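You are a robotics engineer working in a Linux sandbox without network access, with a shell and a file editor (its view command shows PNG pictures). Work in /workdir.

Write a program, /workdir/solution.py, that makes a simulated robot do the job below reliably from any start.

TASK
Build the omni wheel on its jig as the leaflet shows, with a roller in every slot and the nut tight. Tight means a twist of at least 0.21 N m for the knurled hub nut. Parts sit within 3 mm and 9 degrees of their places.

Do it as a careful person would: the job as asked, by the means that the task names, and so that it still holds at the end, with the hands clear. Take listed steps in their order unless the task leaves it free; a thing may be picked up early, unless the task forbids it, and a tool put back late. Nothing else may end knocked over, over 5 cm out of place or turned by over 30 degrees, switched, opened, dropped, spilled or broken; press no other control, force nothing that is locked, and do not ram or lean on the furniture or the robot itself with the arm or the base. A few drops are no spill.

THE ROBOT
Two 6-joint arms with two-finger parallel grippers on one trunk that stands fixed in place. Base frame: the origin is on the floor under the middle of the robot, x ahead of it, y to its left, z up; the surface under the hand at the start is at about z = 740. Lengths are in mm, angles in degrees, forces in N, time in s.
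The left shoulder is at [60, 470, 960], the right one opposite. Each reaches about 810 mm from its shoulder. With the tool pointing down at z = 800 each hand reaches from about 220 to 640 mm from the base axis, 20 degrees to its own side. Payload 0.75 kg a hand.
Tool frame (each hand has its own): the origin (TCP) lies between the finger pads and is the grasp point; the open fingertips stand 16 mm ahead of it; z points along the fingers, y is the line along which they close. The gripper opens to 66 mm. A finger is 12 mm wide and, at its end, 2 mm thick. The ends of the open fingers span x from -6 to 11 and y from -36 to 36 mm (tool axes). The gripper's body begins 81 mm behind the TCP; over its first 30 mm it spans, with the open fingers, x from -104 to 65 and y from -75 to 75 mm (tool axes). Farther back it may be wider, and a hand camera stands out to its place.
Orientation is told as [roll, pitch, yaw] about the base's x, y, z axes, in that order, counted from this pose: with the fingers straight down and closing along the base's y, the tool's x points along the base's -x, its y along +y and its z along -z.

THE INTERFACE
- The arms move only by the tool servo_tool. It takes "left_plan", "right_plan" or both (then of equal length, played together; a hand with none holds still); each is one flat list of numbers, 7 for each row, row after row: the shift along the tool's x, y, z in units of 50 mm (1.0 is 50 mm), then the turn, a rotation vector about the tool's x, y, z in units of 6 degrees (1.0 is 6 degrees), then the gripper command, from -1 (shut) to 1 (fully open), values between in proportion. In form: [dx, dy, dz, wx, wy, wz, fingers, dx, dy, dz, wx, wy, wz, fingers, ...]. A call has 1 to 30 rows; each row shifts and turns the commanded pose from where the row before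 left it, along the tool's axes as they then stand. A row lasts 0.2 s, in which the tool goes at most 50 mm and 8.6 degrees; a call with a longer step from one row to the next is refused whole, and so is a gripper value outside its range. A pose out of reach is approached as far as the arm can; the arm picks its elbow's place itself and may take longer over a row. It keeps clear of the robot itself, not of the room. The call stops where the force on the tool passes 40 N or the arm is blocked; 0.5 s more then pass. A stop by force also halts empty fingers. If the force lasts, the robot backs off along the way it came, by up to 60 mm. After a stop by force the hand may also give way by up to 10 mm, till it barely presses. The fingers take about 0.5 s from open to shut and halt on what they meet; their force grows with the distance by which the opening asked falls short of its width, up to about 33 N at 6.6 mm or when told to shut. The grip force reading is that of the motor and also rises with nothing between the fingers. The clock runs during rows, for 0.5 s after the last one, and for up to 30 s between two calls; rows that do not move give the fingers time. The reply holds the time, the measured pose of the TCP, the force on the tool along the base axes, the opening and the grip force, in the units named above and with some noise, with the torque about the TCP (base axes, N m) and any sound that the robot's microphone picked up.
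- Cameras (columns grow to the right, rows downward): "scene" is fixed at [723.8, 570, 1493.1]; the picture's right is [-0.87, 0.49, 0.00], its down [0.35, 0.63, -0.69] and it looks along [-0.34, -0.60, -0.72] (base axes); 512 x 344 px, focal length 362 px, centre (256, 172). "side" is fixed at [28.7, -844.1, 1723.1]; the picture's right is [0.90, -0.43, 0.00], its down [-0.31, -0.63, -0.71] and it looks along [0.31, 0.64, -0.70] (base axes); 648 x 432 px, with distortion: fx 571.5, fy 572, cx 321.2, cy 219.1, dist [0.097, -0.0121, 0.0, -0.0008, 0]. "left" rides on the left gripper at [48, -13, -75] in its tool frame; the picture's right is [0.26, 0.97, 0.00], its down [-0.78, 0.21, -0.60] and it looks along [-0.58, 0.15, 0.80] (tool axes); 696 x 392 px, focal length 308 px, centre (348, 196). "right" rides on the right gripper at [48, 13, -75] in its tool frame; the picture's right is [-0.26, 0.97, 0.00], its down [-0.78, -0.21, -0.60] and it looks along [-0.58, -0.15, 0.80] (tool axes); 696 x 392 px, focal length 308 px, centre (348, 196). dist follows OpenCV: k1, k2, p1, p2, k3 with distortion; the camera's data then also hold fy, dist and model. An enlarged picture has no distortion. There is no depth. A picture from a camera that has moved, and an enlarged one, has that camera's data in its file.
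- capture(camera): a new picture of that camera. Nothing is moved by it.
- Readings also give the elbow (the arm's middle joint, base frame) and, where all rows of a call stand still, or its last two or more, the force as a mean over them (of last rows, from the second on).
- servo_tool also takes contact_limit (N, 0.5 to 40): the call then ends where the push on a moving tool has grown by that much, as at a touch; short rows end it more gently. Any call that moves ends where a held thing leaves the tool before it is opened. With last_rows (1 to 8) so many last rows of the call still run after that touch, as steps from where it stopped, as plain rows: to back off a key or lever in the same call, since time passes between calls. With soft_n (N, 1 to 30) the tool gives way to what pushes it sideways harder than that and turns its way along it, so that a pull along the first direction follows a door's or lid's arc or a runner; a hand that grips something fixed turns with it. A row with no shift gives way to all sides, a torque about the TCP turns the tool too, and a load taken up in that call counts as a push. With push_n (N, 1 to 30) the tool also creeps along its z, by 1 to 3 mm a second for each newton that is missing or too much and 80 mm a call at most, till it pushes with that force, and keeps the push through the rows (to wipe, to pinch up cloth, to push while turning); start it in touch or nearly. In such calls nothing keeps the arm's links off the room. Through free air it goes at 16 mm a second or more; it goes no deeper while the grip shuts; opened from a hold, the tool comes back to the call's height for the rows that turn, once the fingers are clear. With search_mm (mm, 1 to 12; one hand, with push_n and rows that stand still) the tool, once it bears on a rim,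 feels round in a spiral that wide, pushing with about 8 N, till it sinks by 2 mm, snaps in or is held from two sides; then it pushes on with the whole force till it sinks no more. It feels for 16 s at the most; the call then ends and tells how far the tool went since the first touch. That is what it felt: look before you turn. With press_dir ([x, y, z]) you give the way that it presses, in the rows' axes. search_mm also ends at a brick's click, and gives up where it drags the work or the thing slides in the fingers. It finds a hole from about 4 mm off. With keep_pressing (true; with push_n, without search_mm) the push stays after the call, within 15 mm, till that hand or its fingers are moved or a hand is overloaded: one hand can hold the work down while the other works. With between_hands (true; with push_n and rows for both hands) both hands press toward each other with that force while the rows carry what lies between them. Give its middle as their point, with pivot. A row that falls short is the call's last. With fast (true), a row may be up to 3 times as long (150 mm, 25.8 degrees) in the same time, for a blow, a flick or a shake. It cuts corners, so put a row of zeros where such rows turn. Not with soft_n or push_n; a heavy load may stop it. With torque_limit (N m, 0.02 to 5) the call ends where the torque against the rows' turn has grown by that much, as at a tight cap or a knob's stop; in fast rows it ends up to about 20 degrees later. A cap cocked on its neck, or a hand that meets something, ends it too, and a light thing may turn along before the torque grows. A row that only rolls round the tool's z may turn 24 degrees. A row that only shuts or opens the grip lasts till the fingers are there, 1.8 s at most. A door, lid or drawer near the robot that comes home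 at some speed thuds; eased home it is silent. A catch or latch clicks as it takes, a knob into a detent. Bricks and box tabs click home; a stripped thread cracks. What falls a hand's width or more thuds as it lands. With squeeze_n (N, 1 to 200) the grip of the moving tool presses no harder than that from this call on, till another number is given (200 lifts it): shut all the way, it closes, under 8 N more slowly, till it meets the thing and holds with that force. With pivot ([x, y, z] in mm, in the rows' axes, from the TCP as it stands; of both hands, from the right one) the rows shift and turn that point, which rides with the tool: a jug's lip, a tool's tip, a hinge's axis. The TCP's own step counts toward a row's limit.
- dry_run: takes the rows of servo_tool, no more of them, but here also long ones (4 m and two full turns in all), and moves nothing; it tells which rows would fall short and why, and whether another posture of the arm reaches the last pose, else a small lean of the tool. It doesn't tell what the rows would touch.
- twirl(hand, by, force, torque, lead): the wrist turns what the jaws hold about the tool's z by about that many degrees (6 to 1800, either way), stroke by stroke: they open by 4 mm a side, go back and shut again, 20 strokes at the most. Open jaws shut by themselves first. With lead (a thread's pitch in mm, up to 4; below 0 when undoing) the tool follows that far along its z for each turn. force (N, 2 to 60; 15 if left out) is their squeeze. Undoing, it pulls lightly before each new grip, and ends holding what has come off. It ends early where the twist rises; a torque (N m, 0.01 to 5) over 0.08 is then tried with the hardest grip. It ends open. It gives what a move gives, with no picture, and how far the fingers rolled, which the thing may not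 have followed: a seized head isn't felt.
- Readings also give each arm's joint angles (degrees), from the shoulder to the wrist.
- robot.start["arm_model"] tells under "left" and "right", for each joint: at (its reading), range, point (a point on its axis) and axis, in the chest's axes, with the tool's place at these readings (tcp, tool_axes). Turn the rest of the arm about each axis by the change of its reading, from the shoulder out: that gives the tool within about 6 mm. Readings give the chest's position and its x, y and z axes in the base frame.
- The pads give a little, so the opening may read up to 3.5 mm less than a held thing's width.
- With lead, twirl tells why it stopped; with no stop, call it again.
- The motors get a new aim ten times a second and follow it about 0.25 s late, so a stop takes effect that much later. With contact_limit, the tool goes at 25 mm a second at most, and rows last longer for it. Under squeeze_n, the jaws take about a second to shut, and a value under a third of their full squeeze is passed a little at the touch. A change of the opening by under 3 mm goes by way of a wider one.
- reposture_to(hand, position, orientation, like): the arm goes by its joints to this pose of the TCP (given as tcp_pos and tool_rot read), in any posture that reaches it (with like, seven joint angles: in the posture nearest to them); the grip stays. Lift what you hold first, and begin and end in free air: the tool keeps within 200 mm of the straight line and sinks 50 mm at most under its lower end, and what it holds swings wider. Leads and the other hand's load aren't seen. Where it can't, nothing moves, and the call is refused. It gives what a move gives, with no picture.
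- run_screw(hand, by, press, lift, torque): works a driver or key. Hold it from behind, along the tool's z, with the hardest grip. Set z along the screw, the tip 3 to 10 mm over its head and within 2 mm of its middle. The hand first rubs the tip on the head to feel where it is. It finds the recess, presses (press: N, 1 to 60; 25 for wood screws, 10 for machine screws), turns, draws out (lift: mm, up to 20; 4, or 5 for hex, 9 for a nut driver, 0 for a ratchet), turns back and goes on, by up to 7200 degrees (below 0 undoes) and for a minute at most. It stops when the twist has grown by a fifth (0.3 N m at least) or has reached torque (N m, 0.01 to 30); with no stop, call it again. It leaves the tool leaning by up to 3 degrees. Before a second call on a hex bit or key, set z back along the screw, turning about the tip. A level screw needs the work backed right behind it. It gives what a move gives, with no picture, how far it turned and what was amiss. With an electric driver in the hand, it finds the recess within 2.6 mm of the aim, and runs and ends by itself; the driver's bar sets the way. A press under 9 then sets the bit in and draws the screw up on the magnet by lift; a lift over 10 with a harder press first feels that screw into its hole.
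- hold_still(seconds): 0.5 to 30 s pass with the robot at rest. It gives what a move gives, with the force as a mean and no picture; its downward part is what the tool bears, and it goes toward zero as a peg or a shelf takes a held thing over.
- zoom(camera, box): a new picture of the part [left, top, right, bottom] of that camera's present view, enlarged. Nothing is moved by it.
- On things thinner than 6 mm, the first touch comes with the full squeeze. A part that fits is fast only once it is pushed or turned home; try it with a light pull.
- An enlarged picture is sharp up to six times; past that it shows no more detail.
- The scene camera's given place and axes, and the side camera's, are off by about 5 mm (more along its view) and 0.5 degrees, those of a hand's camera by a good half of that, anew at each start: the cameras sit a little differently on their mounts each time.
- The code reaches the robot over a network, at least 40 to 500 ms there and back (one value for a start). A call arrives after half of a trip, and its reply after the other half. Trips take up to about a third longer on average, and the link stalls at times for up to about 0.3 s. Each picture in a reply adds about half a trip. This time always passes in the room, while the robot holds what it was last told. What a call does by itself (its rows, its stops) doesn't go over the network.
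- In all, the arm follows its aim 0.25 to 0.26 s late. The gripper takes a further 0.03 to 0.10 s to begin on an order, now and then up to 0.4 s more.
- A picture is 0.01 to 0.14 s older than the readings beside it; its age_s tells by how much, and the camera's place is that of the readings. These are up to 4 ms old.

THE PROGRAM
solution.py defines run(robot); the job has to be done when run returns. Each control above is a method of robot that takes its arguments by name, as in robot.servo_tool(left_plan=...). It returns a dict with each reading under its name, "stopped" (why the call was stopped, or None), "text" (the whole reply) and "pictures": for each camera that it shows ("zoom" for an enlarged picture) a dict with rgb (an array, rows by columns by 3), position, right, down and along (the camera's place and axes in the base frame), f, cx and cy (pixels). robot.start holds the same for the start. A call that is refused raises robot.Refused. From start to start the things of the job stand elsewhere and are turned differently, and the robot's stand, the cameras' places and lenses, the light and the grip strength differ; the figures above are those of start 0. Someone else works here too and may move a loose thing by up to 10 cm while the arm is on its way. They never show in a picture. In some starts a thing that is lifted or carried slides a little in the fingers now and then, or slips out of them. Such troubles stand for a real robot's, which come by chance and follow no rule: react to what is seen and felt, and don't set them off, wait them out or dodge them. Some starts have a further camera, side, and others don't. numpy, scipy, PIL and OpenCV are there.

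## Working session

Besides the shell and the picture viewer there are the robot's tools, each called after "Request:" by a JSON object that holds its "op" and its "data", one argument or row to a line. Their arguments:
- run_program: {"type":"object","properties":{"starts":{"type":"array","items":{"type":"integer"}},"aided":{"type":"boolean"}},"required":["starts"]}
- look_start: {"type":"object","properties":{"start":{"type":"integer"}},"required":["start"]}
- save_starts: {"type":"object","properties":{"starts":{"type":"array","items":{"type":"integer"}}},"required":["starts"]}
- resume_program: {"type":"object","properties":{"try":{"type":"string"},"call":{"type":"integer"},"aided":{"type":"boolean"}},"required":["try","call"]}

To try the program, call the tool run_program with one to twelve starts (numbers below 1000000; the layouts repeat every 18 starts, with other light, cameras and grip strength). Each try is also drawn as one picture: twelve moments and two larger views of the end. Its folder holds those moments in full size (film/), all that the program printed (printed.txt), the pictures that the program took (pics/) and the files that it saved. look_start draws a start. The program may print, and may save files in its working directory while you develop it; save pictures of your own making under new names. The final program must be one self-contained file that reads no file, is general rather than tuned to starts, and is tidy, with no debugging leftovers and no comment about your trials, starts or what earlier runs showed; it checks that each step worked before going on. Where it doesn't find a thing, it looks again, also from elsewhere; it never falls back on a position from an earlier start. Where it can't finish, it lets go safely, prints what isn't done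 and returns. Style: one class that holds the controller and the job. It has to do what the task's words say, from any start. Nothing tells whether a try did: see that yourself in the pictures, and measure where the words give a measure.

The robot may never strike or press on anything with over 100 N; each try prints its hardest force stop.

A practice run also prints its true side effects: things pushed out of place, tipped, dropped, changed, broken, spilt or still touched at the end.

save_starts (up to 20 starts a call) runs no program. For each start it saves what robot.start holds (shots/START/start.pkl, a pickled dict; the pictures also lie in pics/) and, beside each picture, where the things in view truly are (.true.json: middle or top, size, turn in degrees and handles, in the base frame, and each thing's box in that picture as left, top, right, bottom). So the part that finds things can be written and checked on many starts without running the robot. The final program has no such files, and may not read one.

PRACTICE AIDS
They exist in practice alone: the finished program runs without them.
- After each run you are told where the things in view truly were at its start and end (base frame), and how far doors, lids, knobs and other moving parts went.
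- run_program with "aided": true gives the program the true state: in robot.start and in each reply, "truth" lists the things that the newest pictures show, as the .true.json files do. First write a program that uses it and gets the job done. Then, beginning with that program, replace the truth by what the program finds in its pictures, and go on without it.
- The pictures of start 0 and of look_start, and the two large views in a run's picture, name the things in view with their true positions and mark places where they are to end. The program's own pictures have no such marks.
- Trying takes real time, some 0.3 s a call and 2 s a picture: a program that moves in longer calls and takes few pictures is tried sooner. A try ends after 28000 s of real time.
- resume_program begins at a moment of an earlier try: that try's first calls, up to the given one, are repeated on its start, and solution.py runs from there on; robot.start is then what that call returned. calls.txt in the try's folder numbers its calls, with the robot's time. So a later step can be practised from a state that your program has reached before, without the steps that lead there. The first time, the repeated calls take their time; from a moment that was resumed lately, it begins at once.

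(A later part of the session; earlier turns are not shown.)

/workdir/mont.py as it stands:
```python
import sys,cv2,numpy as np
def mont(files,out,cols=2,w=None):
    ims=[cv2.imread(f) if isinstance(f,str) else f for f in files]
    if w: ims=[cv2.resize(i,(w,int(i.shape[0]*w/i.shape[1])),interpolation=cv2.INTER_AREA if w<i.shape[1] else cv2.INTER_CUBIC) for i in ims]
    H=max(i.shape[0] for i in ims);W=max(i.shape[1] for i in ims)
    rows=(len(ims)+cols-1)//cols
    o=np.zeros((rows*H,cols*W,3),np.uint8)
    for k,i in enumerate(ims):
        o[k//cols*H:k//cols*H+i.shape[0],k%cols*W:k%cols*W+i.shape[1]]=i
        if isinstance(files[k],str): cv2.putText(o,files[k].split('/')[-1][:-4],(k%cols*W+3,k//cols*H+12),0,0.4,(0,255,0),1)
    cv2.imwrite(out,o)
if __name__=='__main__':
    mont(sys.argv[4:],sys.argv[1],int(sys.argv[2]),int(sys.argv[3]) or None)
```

View /workdir/v/a.png

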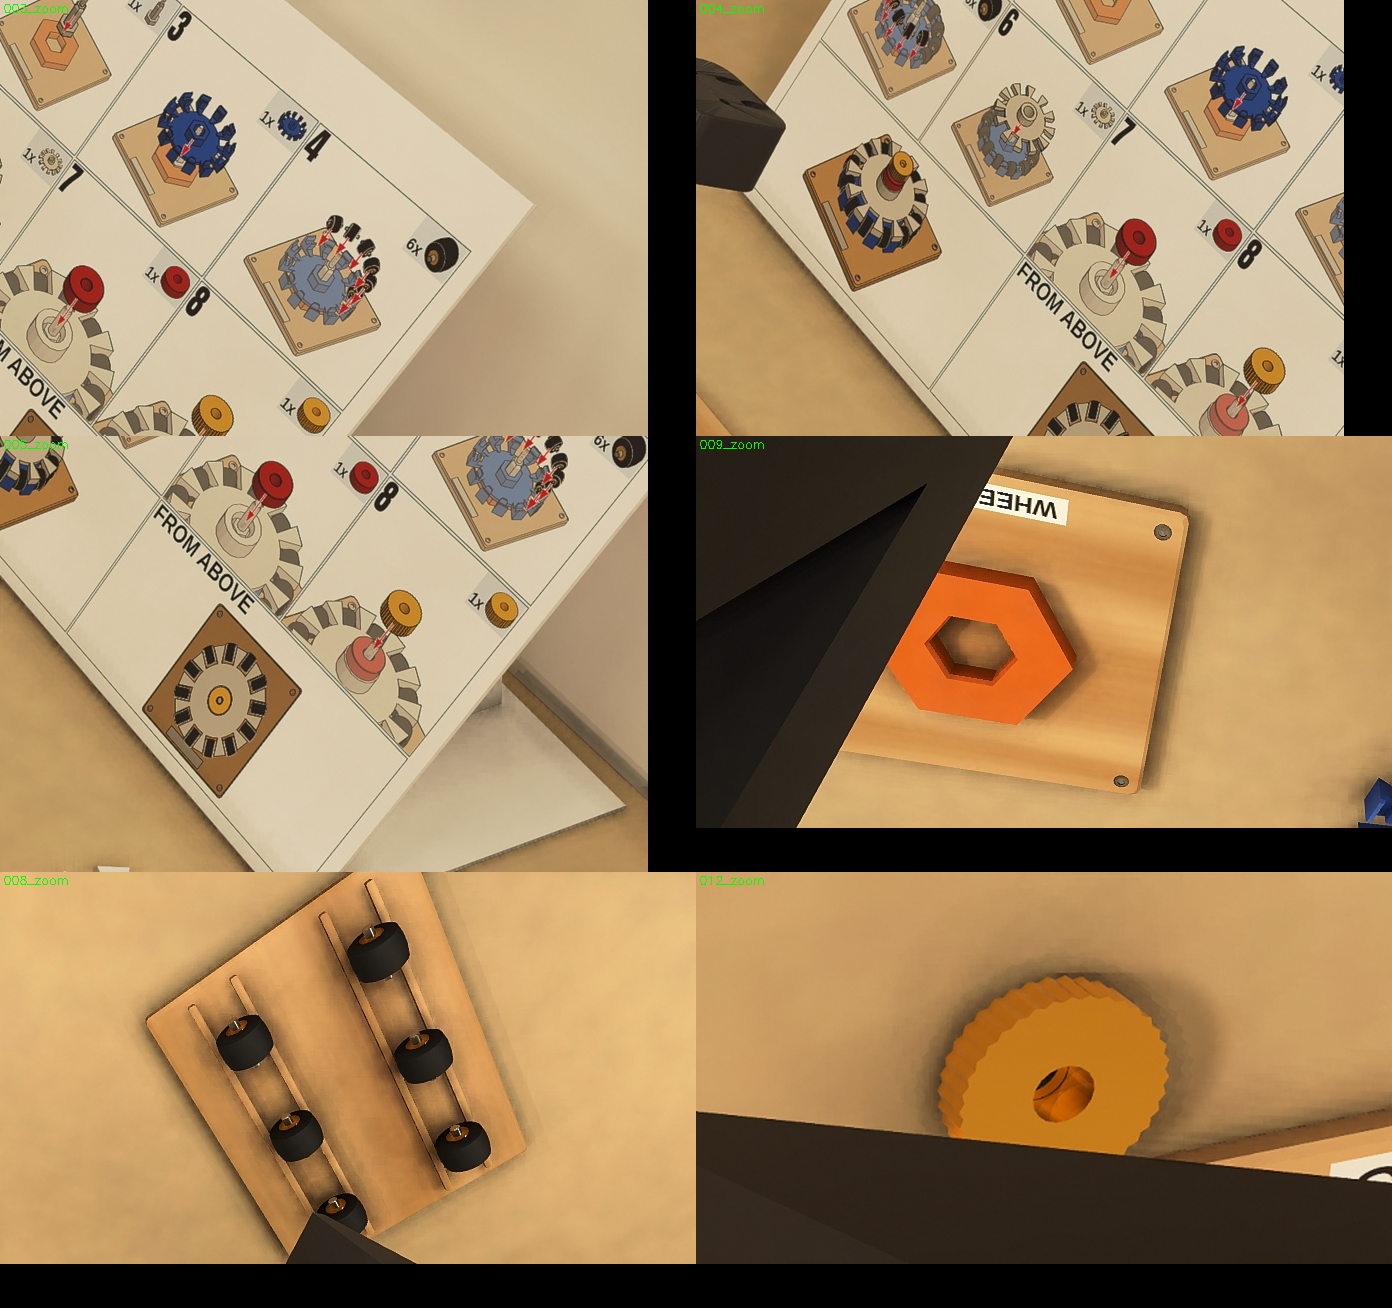

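View /workdir/v/b.png

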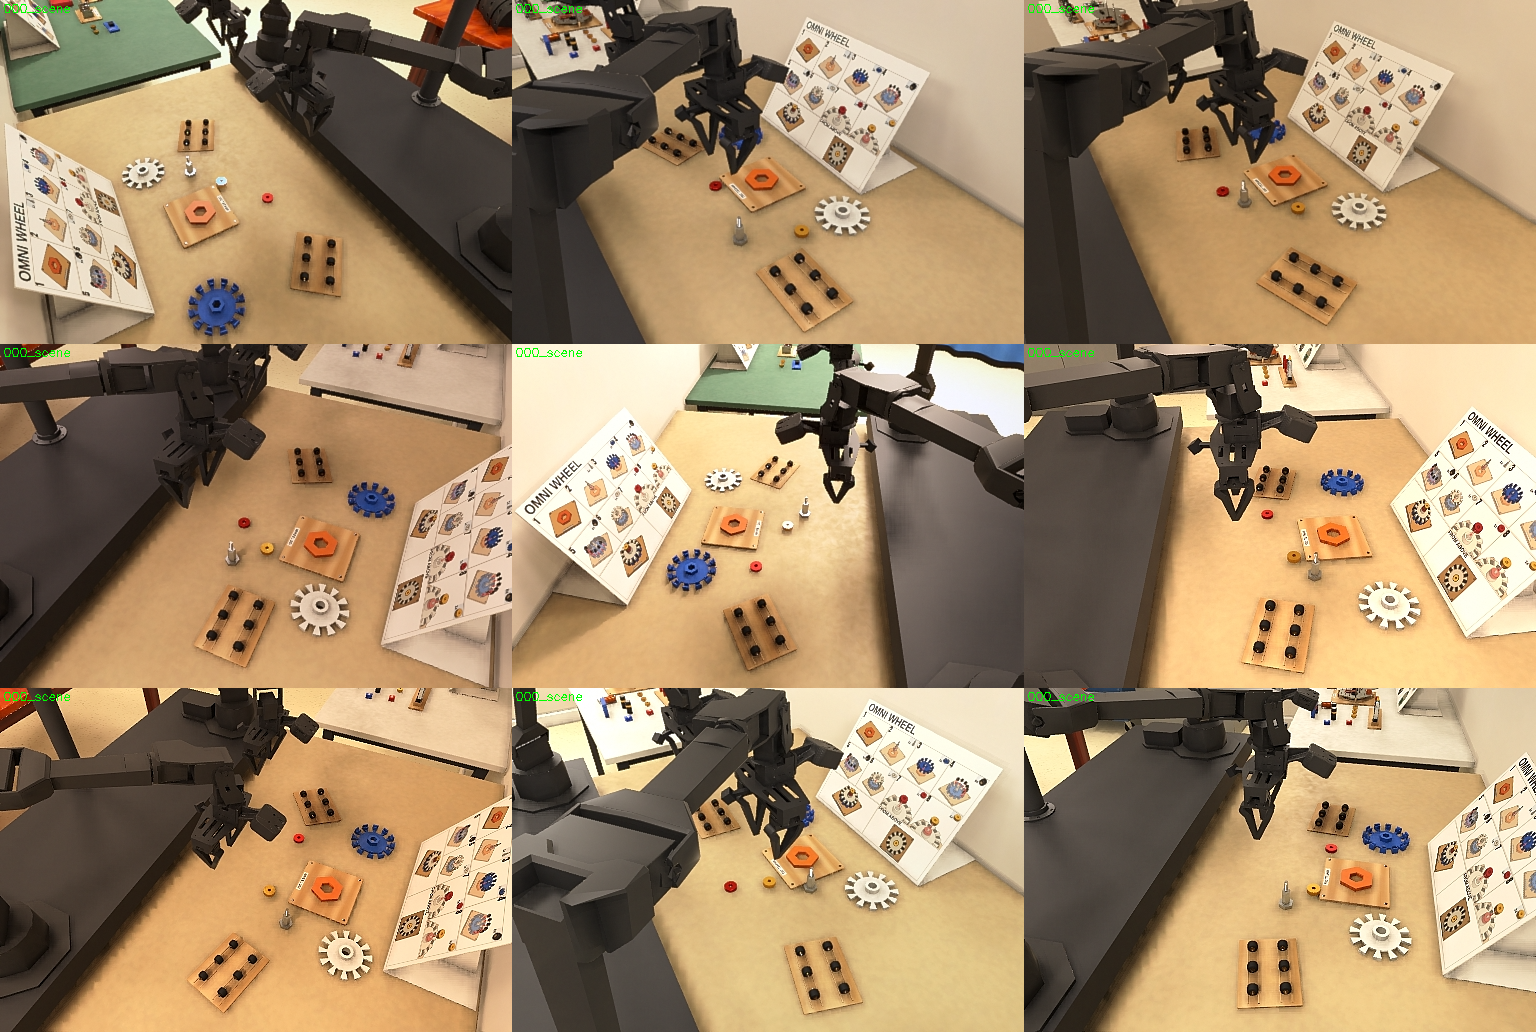

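View /workdir/v/c.png

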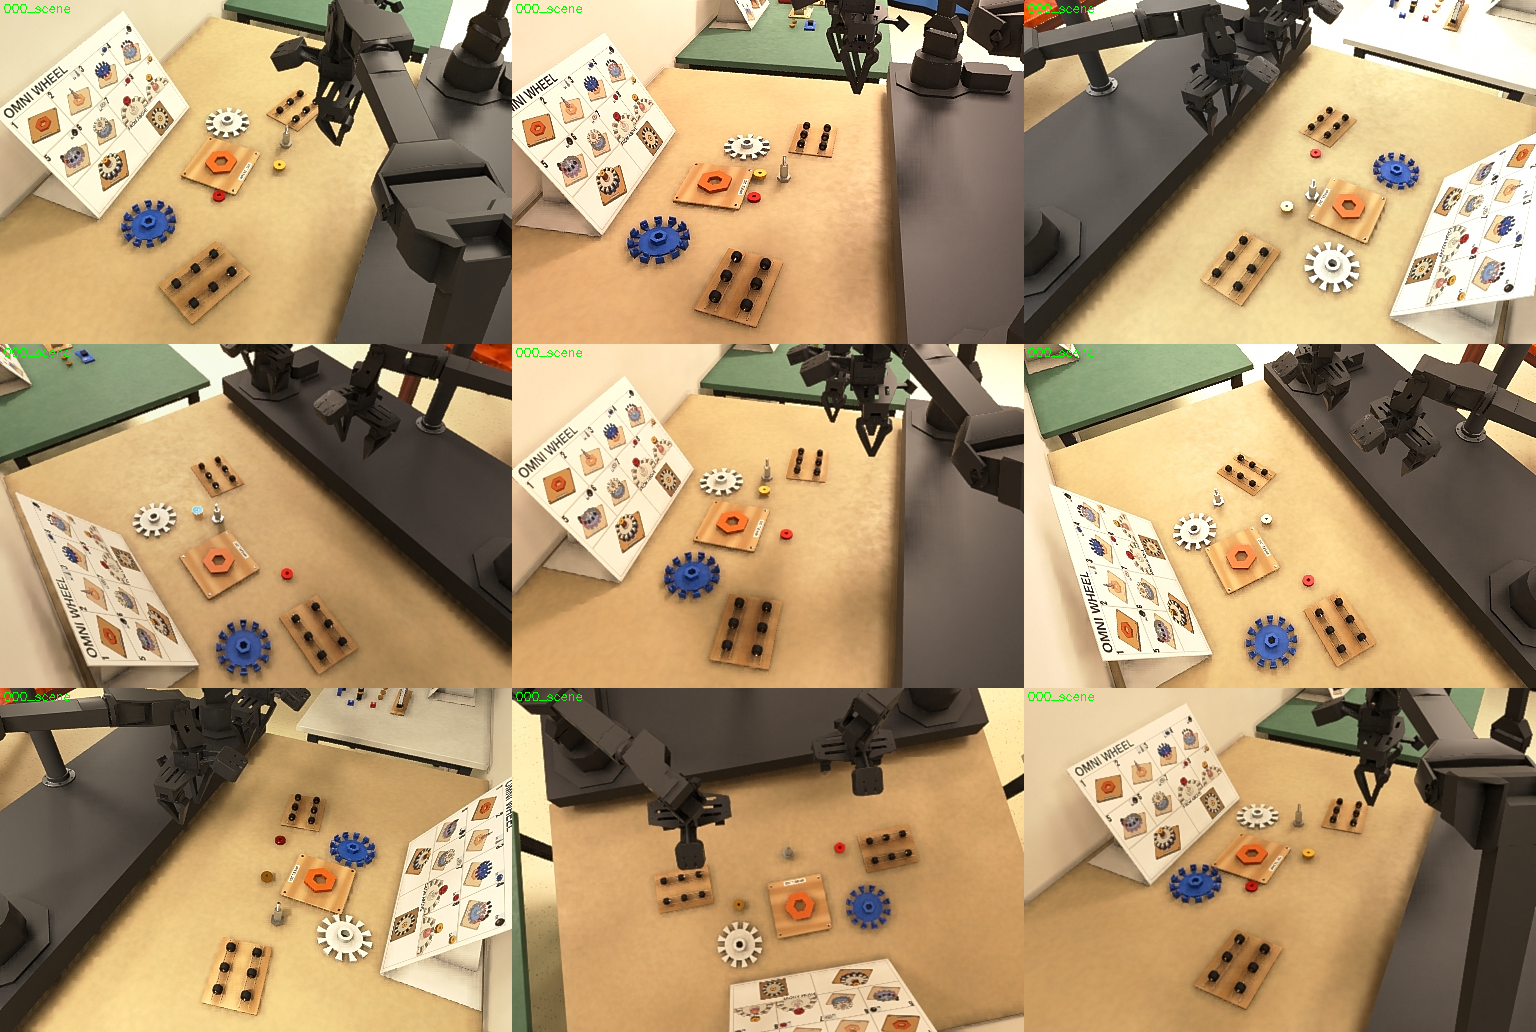

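```bash
cd /workdir; python3 - <<'E'
import json,pickle,numpy as np
for s in range(18):
    th={}
    rl=set()
    for c in ['scene','left','right','side']:
        try: t=json.load(open(f'shots/{s}/pics/000_{c}.true.json'))['things']
        except: continue
        for x in t:
            if x['name']=='rubber roller': rl.add((tuple(x['centre']),x['yaw'],x['tilt']))
            else: th[x['name']]=x
    st=pickle.load(open(f'shots/{s}/start.pkl','rb'))
    print(s,list(st['pictures']),st['left_tcp_pos'],st['right_tcp_pos'],st['chest position'], st['pictures']['left']['f'],st['pictures']['right']['f'],st['pictures']['left']['rgb'].shape)
    print('   ',{k:(v['centre'],v['yaw']) for k,v in th.items()})
    L=np.array([r[0] for r in rl if r[0][1]>0]);R=np.array([r[0] for r in rl if r[0][1]<0])
    print('   ',L.mean(0).round(),R.mean(0).round(),set((r[1],r[2]) for r in rl), [v['size'] for v in th.values()])
E
python3 mont.py v/b.png 3 520 shots/{1,2,3,4,5,6,7,8,9,10,11,12}/pics/000_right.png;python3 mont.py v/c.png 3 520 shots/{1,2,3,4,5,6,7,8,9,10,11,12}/pics/000_left.png
```

```text
0 ['scene', 'right', 'left', 'side'] [342.6, 86.1, 1022.8] [354.0, -221.9, 1048.9] [-0.1, -0.0, 960.0] 308.1 308.1 (392, 696, 3)
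    {'hexagon hub': ([530.0, -151.0, 773.0], -61.0), 'slotted plate': ([632.0, 239.0, 748.0], -87.0), 'spoked plate': ([648.0, -215.0, 750.0], -104.0), 'clamp collar': ([387.0, 38.0, 744.0], -128.0)}
    [384. 259. 756.] [ 449. -297.  756.] {(-130.0, 4), (-116.0, 4)} [[32.0, 28.0, 67.0], [118.0, 118.0, 16.0], [118.0, 118.0, 20.0], [30.0, 30.0, 9.0]]
1 ['scene', 'right', 'left', 'side'] [337.3, 103.9, 977.4] [377.4, -178.2, 1004.8] [-0.1, -0.1, 960.0] 308.1 308.1 (392, 696, 3)
    {'hexagon hub': ([428.0, -129.0, 773.0], -112.0), 'slotted plate': ([628.0, 200.0, 748.0], -78.0), 'spoked plate': ([648.0, -190.0, 750.0], -95.0), 'clamp collar': ([468.0, 49.0, 744.0], -93.0)}
    [456. 262. 756.] [ 463. -292.  756.] {(-72.0, 4), (-90.0, 4)} [[32.0, 28.0, 67.0], [118.0, 118.0, 16.0], [118.0, 118.0, 20.0], [30.0, 30.0, 9.0]]
2 ['scene', 'right', 'left', 'side'] [340.1, 94.6, 995.1] [375.1, -182.0, 1002.1] [0.2, 0.1, 959.9] 308.1 308.1 (392, 696, 3)
    {'hexagon hub': ([441.0, -31.0, 773.0], -80.0), 'slotted plate': ([631.0, 217.0, 748.0], -84.0), 'spoked plate': ([643.0, -184.0, 750.0], -97.0), 'clamp collar': ([415.0, 30.0, 744.0], -108.0)}
    [442. 258. 756.] [ 435. -290.  756.] {(-109.0, 4), (-67.0, 4)} [[32.0, 28.0, 67.0], [118.0, 118.0, 16.0], [118.0, 118.0, 20.0], [30.0, 30.0, 9.0]]
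3 ['scene', 'right', 'left', 'side'] [329.1, 130.8, 1019.0] [372.8, -186.7, 1016.3] [-0.1, -0.0, 960.1] 308.1 308.1 (392, 696, 3)
    {'hexagon hub': ([396.0, -118.0, 773.0], -99.0), 'slotted plate': ([639.0, 201.0, 748.0], -103.0), 'spoked plate': ([613.0, -157.0, 750.0], -93.0), 'clamp collar': ([372.0, -4.0, 744.0], -57.0)}
    [445. 274. 756.] [ 470. -254.  756.] {(-90.0, 4), (-64.0, 4)} [[32.0, 28.0, 67.0], [118.0, 118.0, 16.0], [118.0, 118.0, 20.0], [30.0, 30.0, 9.0]]
4 ['scene', 'right', 'left', 'side'] [325.3, 138.9, 1025.3] [311.9, -166.3, 1057.7] [-0.2, 0.1, 959.9] 308.1 308.1 (392, 696, 3)
    {'hexagon hub': ([375.0, -81.0, 773.0], -106.0), 'slotted plate': ([637.0, 164.0, 748.0], -72.0), 'spoked plate': ([644.0, -205.0, 750.0], -95.0), 'clamp collar': ([482.0, 130.0, 744.0], -118.0)}
    [449. 297. 756.] [ 483. -275.  756.] {(-58.0, 4), (-111.0, 4)} [[32.0, 28.0, 67.0], [118.0, 118.0, 16.0], [118.0, 118.0, 20.0], [30.0, 30.0, 9.0]]
5 ['scene', 'right', 'left', 'side'] [328.7, 130.0, 1031.7] [351.5, -224.9, 1023.2] [0.1, -0.0, 959.9] 308.1 308.1 (392, 696, 3)
    {'hexagon hub': ([501.0, -119.0, 773.0], -101.0), 'slotted plate': ([638.0, 230.0, 748.0], -52.0), 'spoked plate': ([632.0, -214.0, 750.0], -72.0), 'clamp collar': ([419.0, 105.0, 744.0], -65.0)}
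    [447. 254. 756.] [ 413. -257.  756.] {(-107.0, 4), (-105.0, 4)} [[32.0, 28.0, 67.0], [118.0, 118.0, 16.0], [118.0, 118.0, 20.0], [30.0, 30.0, 9.0]]
6 ['scene', 'right', 'left', 'side'] [337.9, 102.4, 996.8] [379.5, -171.4, 984.7] [-0.1, -0.0, 960.0] 308.1 308.1 (392, 696, 3)
    {'hexagon hub': ([510.0, -132.0, 773.0], -113.0), 'slotted plate': ([626.0, 216.0, 748.0], -97.0), 'spoked plate': ([660.0, -147.0, 750.0], -90.0), 'clamp collar': ([434.0, 138.0, 744.0], -86.0)}
    [432. 288. 756.] [ 442. -292.  756.] {(-104.0, 4), (-53.0, 4)} [[32.0, 28.0, 67.0], [118.0, 118.0, 16.0], [118.0, 118.0, 20.0], [30.0, 30.0, 9.0]]
7 ['scene', 'right', 'left', 'side'] [340.8, 93.0, 1015.2] [361.4, -208.9, 1040.4] [0.1, 0.0, 959.9] 308.1 308.1 (392, 696, 3)
    {'hexagon hub': ([531.0, -91.0, 773.0], -44.0), 'slotted plate': ([638.0, 171.0, 748.0], -95.0), 'spoked plate': ([650.0, -163.0, 750.0], -110.0), 'clamp collar': ([372.0, -2.0, 744.0], -97.0)}
    [436. 266. 756.] [ 430. -291.  756.] {(-93.0, 4), (-106.0, 4)} [[32.0, 28.0, 67.0], [118.0, 118.0, 16.0], [118.0, 118.0, 20.0], [30.0, 30.0, 9.0]]
8 ['scene', 'right', 'left', 'side'] [333.0, 119.2, 991.6] [386.8, -154.7, 979.0] [0.1, -0.1, 960.0] 308.1 308.1 (392, 696, 3)
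    {'hexagon hub': ([423.0, -103.0, 773.0], -89.0), 'slotted plate': ([632.0, 188.0, 748.0], -82.0), 'spoked plate': ([620.0, -158.0, 750.0], -80.0), 'clamp collar': ([498.0, 119.0, 744.0], -90.0)}
    [486. 262. 756.] [ 423. -281.  756.] {(-95.0, 4), (-76.0, 4)} [[32.0, 28.0, 67.0], [118.0, 118.0, 16.0], [118.0, 118.0, 20.0], [30.0, 30.0, 9.0]]
9 ['scene', 'right', 'left', 'side'] [277.4, 82.8, 1050.4] [311.8, -166.2, 1068.4] [-0.1, -0.3, 960.0] 308.1 308.1 (392, 696, 3)
    {'hexagon hub': ([445.0, -134.0, 773.0], -99.0), 'slotted plate': ([630.0, 224.0, 748.0], -69.0), 'spoked plate': ([621.0, -146.0, 750.0], -83.0), 'clamp collar': ([524.0, 92.0, 744.0], -101.0)}
    [451. 293. 756.] [ 465. -278.  756.] {(-112.0, 4), (-106.0, 4)} [[32.0, 28.0, 67.0], [118.0, 118.0, 16.0], [118.0, 118.0, 20.0], [30.0, 30.0, 9.0]]
10 ['scene', 'right', 'left', 'side'] [272.1, 99.3, 1073.4] [314.6, -159.8, 1026.4] [0.2, -0.1, 960.2] 308.1 308.1 (392, 696, 3)
    {'hexagon hub': ([416.0, -57.0, 773.0], -105.0), 'slotted plate': ([621.0, 194.0, 748.0], -81.0), 'spoked plate': ([531.0, -173.0, 750.0], -101.0), 'clamp collar': ([468.0, 28.0, 744.0], -80.0)}
    [437. 270. 756.] [ 365. -245.  756.] {(-98.0, 4), (-92.0, 4)} [[32.0, 28.0, 67.0], [118.0, 118.0, 16.0], [118.0, 118.0, 20.0], [30.0, 30.0, 9.0]]
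11 ['scene', 'right', 'left', 'side'] [329.8, 128.0, 1039.7] [324.0, -141.0, 1041.7] [0.0, 0.1, 959.9] 308.1 308.1 (392, 696, 3)
    {'hexagon hub': ([471.0, -8.0, 773.0], -94.0), 'slotted plate': ([630.0, 174.0, 748.0], -75.0), 'spoked plate': ([593.0, -164.0, 750.0], -72.0), 'clamp collar': ([416.0, 133.0, 744.0], -60.0)}
    [398. 258. 756.] [ 417. -254.  756.] {(-100.0, 4), (-94.0, 4)} [[32.0, 28.0, 67.0], [118.0, 118.0, 16.0], [118.0, 118.0, 20.0], [30.0, 30.0, 9.0]]
12 ['scene', 'right', 'left', 'side'] [271.0, 102.8, 1057.1] [304.1, -180.5, 1075.5] [0.0, 0.1, 960.0] 308.1 308.1 (392, 696, 3)
    {'hexagon hub': ([493.0, -124.0, 773.0], -81.0), 'slotted plate': ([634.0, 215.0, 748.0], -78.0), 'spoked plate': ([637.0, -223.0, 750.0], -93.0), 'clamp collar': ([444.0, 124.0, 744.0], -52.0)}
    [479. 282. 756.] [ 403. -275.  756.] {(-94.0, 4)} [[32.0, 28.0, 67.0], [118.0, 118.0, 16.0], [118.0, 118.0, 20.0], [30.0, 30.0, 9.0]]
13 ['scene', 'right', 'left', 'side'] [283.0, 61.7, 1070.4] [369.4, -193.2, 983.7] [-0.0, -0.0, 960.1] 308.1 308.1 (392, 696, 3)
    {'hexagon hub': ([532.0, -207.0, 773.0], -56.0), 'slotted plate': ([601.0, 171.0, 748.0], -74.0), 'spoked plate': ([649.0, -157.0, 750.0], -95.0), 'clamp collar': ([431.0, 0.0, 744.0], -50.0)}
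    [447. 269. 756.] [ 430. -297.  756.] {(-86.0, 4)} [[32.0, 28.0, 67.0], [118.0, 118.0, 16.0], [118.0, 118.0, 20.0], [30.0, 30.0, 9.0]]
14 ['scene', 'right', 'left', 'side'] [262.3, 123.6, 1076.7] [269.6, -104.7, 1071.7] [-0.2, -0.0, 960.0] 308.1 308.1 (392, 696, 3)
    {'hexagon hub': ([542.0, -199.0, 773.0], -100.0), 'slotted plate': ([600.0, 229.0, 748.0], -70.0), 'spoked plate': ([640.0, -140.0, 750.0], -88.0), 'clamp collar': ([445.0, 140.0, 744.0], -58.0)}
    [442. 276. 756.] [ 421. -260.  756.] {(-67.0, 4), (-91.0, 4)} [[32.0, 28.0, 67.0], [118.0, 118.0, 16.0], [118.0, 118.0, 20.0], [30.0, 30.0, 9.0]]
15 ['scene', 'right', 'left', 'side'] [339.6, 97.6, 1033.9] [320.3, -148.0, 1001.7] [0.1, 0.0, 959.9] 308.1 308.1 (392, 696, 3)
    {'hexagon hub': ([511.0, -145.0, 773.0], -78.0), 'slotted plate': ([612.0, 146.0, 748.0], -72.0), 'spoked plate': ([660.0, -131.0, 750.0], -102.0), 'clamp collar': ([423.0, 104.0, 744.0], -105.0)}
    [444. 248. 756.] [ 485. -298.  756.] {(-80.0, 4), (-81.0, 4)} [[32.0, 28.0, 67.0], [118.0, 118.0, 16.0], [118.0, 118.0, 20.0], [30.0, 30.0, 9.0]]
16 ['scene', 'right', 'left', 'side'] [328.4, 131.6, 1045.5] [370.3, -192.6, 1024.6] [0.2, 0.1, 960.0] 308.1 308.1 (392, 696, 3)
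    {'hexagon hub': ([416.0, -2.0, 773.0], -42.0), 'slotted plate': ([603.0, 182.0, 748.0], -100.0), 'spoked plate': ([636.0, -176.0, 750.0], -102.0), 'clamp collar': ([428.0, 143.0, 744.0], -68.0)}
    [453. 275. 756.] [ 459. -302.  756.] {(-88.0, 4), (-90.0, 4)} [[32.0, 28.0, 67.0], [118.0, 118.0, 16.0], [118.0, 118.0, 20.0], [30.0, 30.0, 9.0]]
17 ['scene', 'right', 'left', 'side'] [278.5, 78.3, 1055.5] [323.3, -140.7, 1041.6] [-0.1, -0.1, 960.1] 308.1 308.1 (392, 696, 3)
    {'hexagon hub': ([518.0, -186.0, 773.0], -44.0), 'slotted plate': ([637.0, 141.0, 748.0], -96.0), 'spoked plate': ([636.0, -168.0, 750.0], -94.0), 'clamp collar': ([516.0, 95.0, 744.0], -117.0)}
    [433. 298. 756.] [ 412. -280.  756.] {(-82.0, 4), (-91.0, 4)} [[32.0, 28.0, 67.0], [118.0, 118.0, 16.0], [118.0, 118.0, 20.0], [30.0, 30.0, 9.0]]
```

View /workdir/v/b.png

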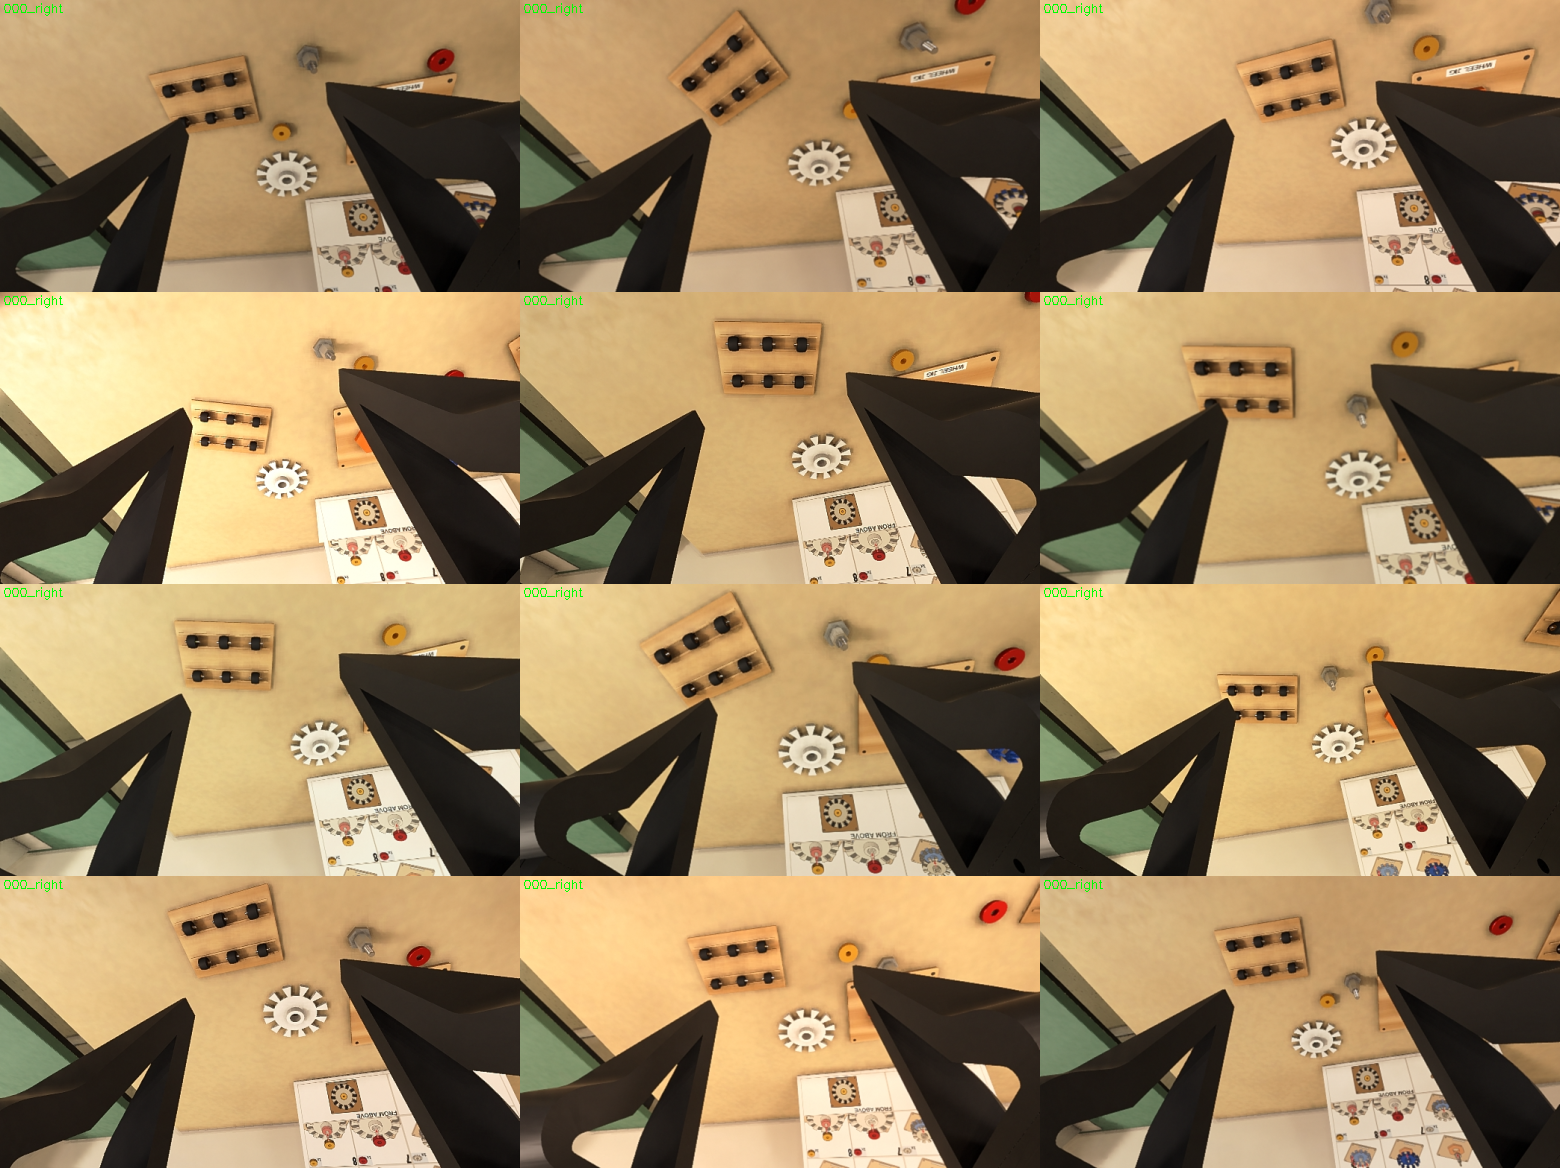

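```bash
cd /workdir; python3 - <<'E'
import json,pickle,numpy as np,cv2
def back(p,uv,z):
    d=p['along']+p['right']*(uv[0]-p['cx'])/p['f']+p['down']*(uv[1]-p['cy'])/p['f']
    return p['position']+d*(z-p['position'][2])/d[2]
for s in range(18):
    st=pickle.load(open(f'shots/{s}/start.pkl','rb'))
    p=st['pictures']['scene']
    hsv=cv2.cvtColor(p['rgb'],cv2.COLOR_RGB2HSV)
    m=((hsv[...,0]>4)&(hsv[...,0]<13)&(hsv[...,1]>140)&(hsv[...,2]>140)).astype(np.uint8)
    m=cv2.morphologyEx(m,cv2.MORPH_OPEN,np.ones((3,3)))
    n,l,stt,c=cv2.connectedComponentsWithStats(m)
    out=[]
    for i in range(1,n):
        P=back(p,c[i],755)
        if stt[i,4]>100 and 300<P[0]<700 and abs(P[1])<150: out.append((P.round(),stt[i,4],round(np.hypot(P[0]-60,470-abs(P[1])))))
    print(s,out, st['arm_model']['left']['point'][0], st['arm_model']['right']['point'][0],st['chest position'])
E
```

```text
0 [(array([574.,   6., 755.]), np.int32(376), 692)] [60.0, 470.0, -48.1] [60.0, -470.0, -48.0] [-0.1, -0.0, 960.0]
1 [(array([556.,   3., 755.]), np.int32(446), 681)] [60.0, 470.0, -48.0] [60.0, -470.0, -48.1] [-0.1, -0.1, 960.0]
2 [(array([571.,  14., 755.]), np.int32(388), 685)] [60.0, 470.0, -48.0] [60.0, -470.0, -48.1] [0.2, 0.1, 959.9]
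3 [(array([556.,  10., 755.]), np.int32(617), 676)] [60.0, 470.0, -48.0] [60.0, -470.0, -48.1] [-0.1, -0.0, 960.1]
4 [(array([568.,   3., 755.]), np.int32(340), 690)] [60.0, 470.0, -48.1] [60.0, -470.0, -48.0] [-0.2, 0.1, 959.9]
5 [(array([554., -13., 755.]), np.int32(460), 672)] [60.0, 470.0, -48.0] [60.0, -470.0, -48.0] [0.1, -0.0, 959.9]
6 [(array([572.,   6., 755.]), np.int32(526), 691)] [60.0, 470.0, -48.0] [60.0, -470.0, -48.1] [-0.1, -0.0, 960.0]
7 [(array([563.,   1., 755.]), np.int32(382), 688)] [60.0, 470.0, -48.0] [60.0, -470.0, -48.1] [0.1, 0.0, 959.9]
8 [(array([553.,  14., 755.]), np.int32(447), 672)] [60.0, 470.0, -48.0] [60.0, -470.0, -48.1] [0.1, -0.1, 960.0]
9 [(array([556.,  -2., 755.]), np.int32(422), 682)] [60.0, 470.0, -48.0] [60.0, -470.0, -48.1] [-0.1, -0.3, 960.0]
10 [(array([569., -15., 755.]), np.int32(440), 683)] [60.0, 470.0, -48.0] [60.0, -470.0, -48.1] [0.2, -0.1, 960.2]
11 [(array([562.,  -2., 755.]), np.int32(464), 686)] [60.0, 470.0, -48.1] [60.0, -470.0, -48.0] [0.0, 0.1, 959.9]
12 [(array([569.,  -7., 755.]), np.int32(506), 688)] [60.0, 470.0, -48.0] [60.0, -470.0, -48.1] [0.0, 0.1, 960.0]
13 [(array([573.,  -5., 755.]), np.int32(464), 692)] [60.0, 470.0, -48.1] [60.0, -470.0, -48.0] [-0.0, -0.0, 960.1]
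14 [(array([561.,   1., 755.]), np.int32(433), 686)] [60.0, 470.0, -48.0] [60.0, -470.0, -48.1] [-0.2, -0.0, 960.0]
15 [(array([561., -13., 755.]), np.int32(500), 678)] [60.0, 470.0, -48.0] [60.0, -470.0, -48.1] [0.1, 0.0, 959.9]
16 [(array([552.,   5., 755.]), np.int32(582), 677)] [60.0, 470.0, -48.0] [60.0, -470.0, -48.1] [0.2, 0.1, 960.0]
17 [(array([579., -17., 755.]), np.int32(402), 689)] [60.0, 470.0, -48.1] [60.0, -470.0, -48.0] [-0.1, -0.1, 960.1]
```

```bash
cd /workdir; cat > solution.py <<'E'
import numpy as np, os, sys, time
from scipy.spatial.transform import Rotation as Rot
R0=np.diag([-1.,1,-1])
def rot(rpy): return Rot.from_euler('xyz',rpy,degrees=True).as_matrix()@R0
def rows(p0,Ra,p1,Rb,g,n=None,mm=30,deg=6):
    rv=Rot.from_matrix(Ra.T@Rb).as_rotvec()
    if n is None: n=int(max(1,np.ceil(np.linalg.norm(p1-p0)/mm),np.ceil(np.degrees(np.linalg.norm(rv))/deg)))
    out=[];R=Ra
    for i in range(n):
        out+=list(R.T@(p1-p0)/n/50)+list(np.degrees(rv)/n/6)+[g]
        R=R@Rot.from_rotvec(rv/n).as_matrix()
    return [float(x) for x in out]
def lean(az,th):
    return Rot.from_euler('z',az,degrees=True).as_matrix()@Rot.from_euler('y',-th,degrees=True).as_matrix()@R0
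def run(robot):
    print(os.getcwd(), os.listdir('.'), os.path.exists('/workdir/mont.py'), [m for m in dir(robot) if m[0]!='_'])
    s=robot.start
    p=np.array(s['right_tcp_pos']);R=rot(s['right_tool_rot'])
    for th in (0,15,25,30,35,45):
        r=robot.dry_run(right_plan=rows(p,R,np.array([565,0,780.]),lean(43,th),1,n=1))
        print(th,r['text'])
    def show(r):
        print(r['time_s'],r['right_tcp_pos'],r['right_tool_rot'],r['right_contact_force'],r['right_wrist_torque'],r['right_joint angles'],r['stopped'],list(r['pictures']),round(time.time()%10000,1))
    for i in range(3):
        r=robot.servo_tool(right_plan=[0,0,0,0,0,0,1]);show(r)
    print(r['text'])
    t=np.array([480,-80,880.]);Rt=lean(43,30)
    r=robot.servo_tool(right_plan=rows(p,R,t,Rt,1));show(r)
    for i in range(2):
        r=robot.servo_tool(right_plan=[0,0,0,0,0,0,1]);show(r)
    r=robot.hold_still(seconds=1);show(r)
    for d in ([1,0,0],[0,1,0],[0,0,1]):
      for sg in (1,-1):
        for i in range(5):
            r=robot.servo_tool(right_plan=rows(t,Rt,t+sg*2*np.array(d),Rt,1));show(r)
        print()
    r=robot.capture(camera='right');show(r)
E
```

```text
(no output)
```

Request:
{"op": "run_program", "data": {
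  "starts": [0]
}}

```text
start 0: the program crashed; ended at 34 s after 44 calls; force stops 0; side effects: none; picture: runs/003_start0/film.png
truly, at the start (base frame, mm): hexagon hub middle [530.0, -151.0, 773.0], turned -61.0 degrees; slotted plate middle [632.0, 239.0, 748.0], turned -87.0 degrees; spoked plate middle [648.0, -215.0, 750.0], turned -104.0 degrees; clamp collar middle [387.0, 38.0, 744.0], turned -128.0 degrees; rubber roller middle [393.0, 314.0, 756.0], turned -130.0 degrees; rubber roller middle [363.0, 277.0, 756.0], turned -130.0 degrees; rubber roller middle [332.0, 240.0, 756.0], turned -130.0 degrees; rubber roller middle [437.0, 278.0, 756.0], turned -130.0 degrees; rubber roller middle [406.0, 241.0, 756.0], turned -130.0 degrees; rubber roller middle [375.0, 204.0, 756.0], turned -130.0 degrees; rubber roller middle [445.0, -241.0, 756.0], turned -116.0 degrees; rubber roller middle [424.0, -285.0, 756.0], turned -116.0 degrees; rubber roller middle [403.0, -328.0, 756.0], turned -116.0 degrees; rubber roller middle [495.0, -266.0, 756.0], turned -116.0 degrees; rubber roller middle [474.0, -309.0, 756.0], turned -116.0 degrees; rubber roller middle [454.0, -352.0, 756.0], turned -116.0 degrees
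truly, at the end (base frame, mm): hexagon hub middle [530.0, -151.0, 773.0], turned -61.0 degrees; slotted plate middle [632.0, 239.0, 748.0], turned -87.0 degrees; spoked plate middle [648.0, -215.0, 750.0], turned -104.0 degrees; clamp collar middle [387.0, 38.0, 744.0], turned -128.0 degrees; rubber roller middle [393.0, 314.0, 756.0], turned -130.0 degrees; rubber roller middle [363.0, 277.0, 756.0], turned -130.0 degrees; rubber roller middle [332.0, 240.0, 756.0], turned -130.0 degrees; rubber roller middle [437.0, 278.0, 756.0], turned -130.0 degrees; rubber roller middle [406.0, 241.0, 756.0], turned -130.0 degrees; rubber roller middle [375.0, 204.0, 756.0], turned -130.0 degrees; rubber roller middle [445.0, -241.0, 756.0], turned -116.0 degrees; rubber roller middle [424.0, -285.0, 756.0], turned -116.0 degrees; rubber roller middle [403.0, -328.0, 756.0], turned -116.0 degrees; rubber roller middle [495.0, -266.0, 756.0], turned -116.0 degrees; rubber roller middle [474.0, -309.0, 756.0], turned -116.0 degrees; rubber roller middle [454.0, -352.0, 756.0], turned -116.0 degrees
None [] 5387.5
23.6 [479.9, -74.2, 877.8] [-0.1, -29.5, 43.0] [2.4, 4.7, 0.4] [-0.11, 0.07, -0.03] [43.4, 31.9, 0.0, 84.1, -0.6, 34.6, 0.8] None [] 5388.7
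24.4 [479.3, -75.3, 876.1] [-0.1, -29.3, 43.1] [4.1, 5.1, -1.0] [-0.09, 0.06, -0.04] [43.4, 31.9, 0.0, 84.4, -0.5, 34.4, 0.5] None [] 5389.6
25.2 [478.3, -77.8, 873.2] [-0.1, -29.0, 43.1] [5.8, 6.3, -1.4] [-0.05, 0.11, -0.03] [43.2, 31.9, 0.0, 84.9, -0.4, 34.2, 0.4] None [] 5390.3

26.0 [478.4, -78.1, 873.2] [-0.1, -29.0, 43.1] [4.8, 6.5, -2.6] [0.02, -0.03, -0.04] [43.2, 31.9, 0.0, 84.9, -0.3, 34.2, 0.3] None [] 5391.0
26.8 [478.0, -78.3, 873.0] [-0.1, -28.8, 43.1] [2.5, 4.4, -2.6] [0.06, -0.08, -0.02] [43.2, 31.9, 0.0, 85.0, -0.3, 34.4, 0.3] None [] 5391.7
27.6 [477.9, -78.7, 873.9] [-0.1, -28.8, 43.1] [4.5, 4.7, -3.4] [0.07, -0.11, -0.07] [43.2, 31.7, 0.0, 85.0, -0.3, 34.6, 0.3] None [] 5392.4
28.4 [477.1, -79.4, 875.4] [-0.1, -28.5, 43.2] [1.8, 2.4, -4.0] [0.02, -0.07, -0.05] [43.2, 31.5, 0.0, 85.0, -0.3, 35.0, 0.2] None [] 5393.1
29.2 [476.7, -80.5, 876.1] [-0.1, -28.3, 43.1] [0.7, 2.2, -3.6] [0.05, -0.11, -0.05] [43.1, 31.4, 0.0, 85.0, -0.2, 35.4, 0.1] None [] 5394.3

30.1 [476.9, -80.3, 876.5] [-0.1, -28.4, 43.1] [3.6, 4.7, -2.2] [-0.09, 0.07, 0.03] [43.1, 31.4, 0.0, 84.9, -0.2, 35.3, 0.1] None [] 5394.8
30.9 [477.8, -79.9, 876.9] [-0.1, -28.6, 43.1] [2.3, 4.3, -1.9] [-0.07, 0.14, -0.07] [43.1, 31.4, 0.0, 84.9, -0.2, 35.1, 0.1] None [] 5395.3
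31.6 [478.5, -79.3, 877.5] [-0.1, -29.0, 43.1] [1.7, 2.1, -0.4] [-0.09, 0.11, -0.03] [43.1, 31.3, 0.0, 84.9, -0.2, 34.8, 0.1] None [] 5395.8
32.5 [479.3, -78.4, 878.2] [-0.1, -29.4, 43.1] [3.9, 3.6, -0.4] [-0.04, 0.12, 0.01] [43.1, 31.3, 0.0, 85.0, -0.2, 34.4, 0.1] None [] 5396.5
33.3 [479.6, -78.2, 878.4] [-0.1, -29.5, 43.1] [0.9, 2.1, -0.4] [-0.14, 0.09, 0.01] [43.1, 31.3, 0.0, 85.0, -0.2, 34.3, 0.1] None [] 5397.1

Traceback (most recent call last):
  File "solution.py", line 37, in run
    r=robot.capture(camera='right');show(r)
                                    ~~~~^^^
  File "solution.py", line 23, in show
    print(r['time_s'],r['right_tcp_pos'],r['right_tool_rot'],r['right_contact_force'],r['right_wrist_torque'],r['right_joint angles'],r['stopped'],list(r['pictures']),round(time.time()%10000,1))
          ~^^^^^^^^^^
KeyError: 'time_s'
```

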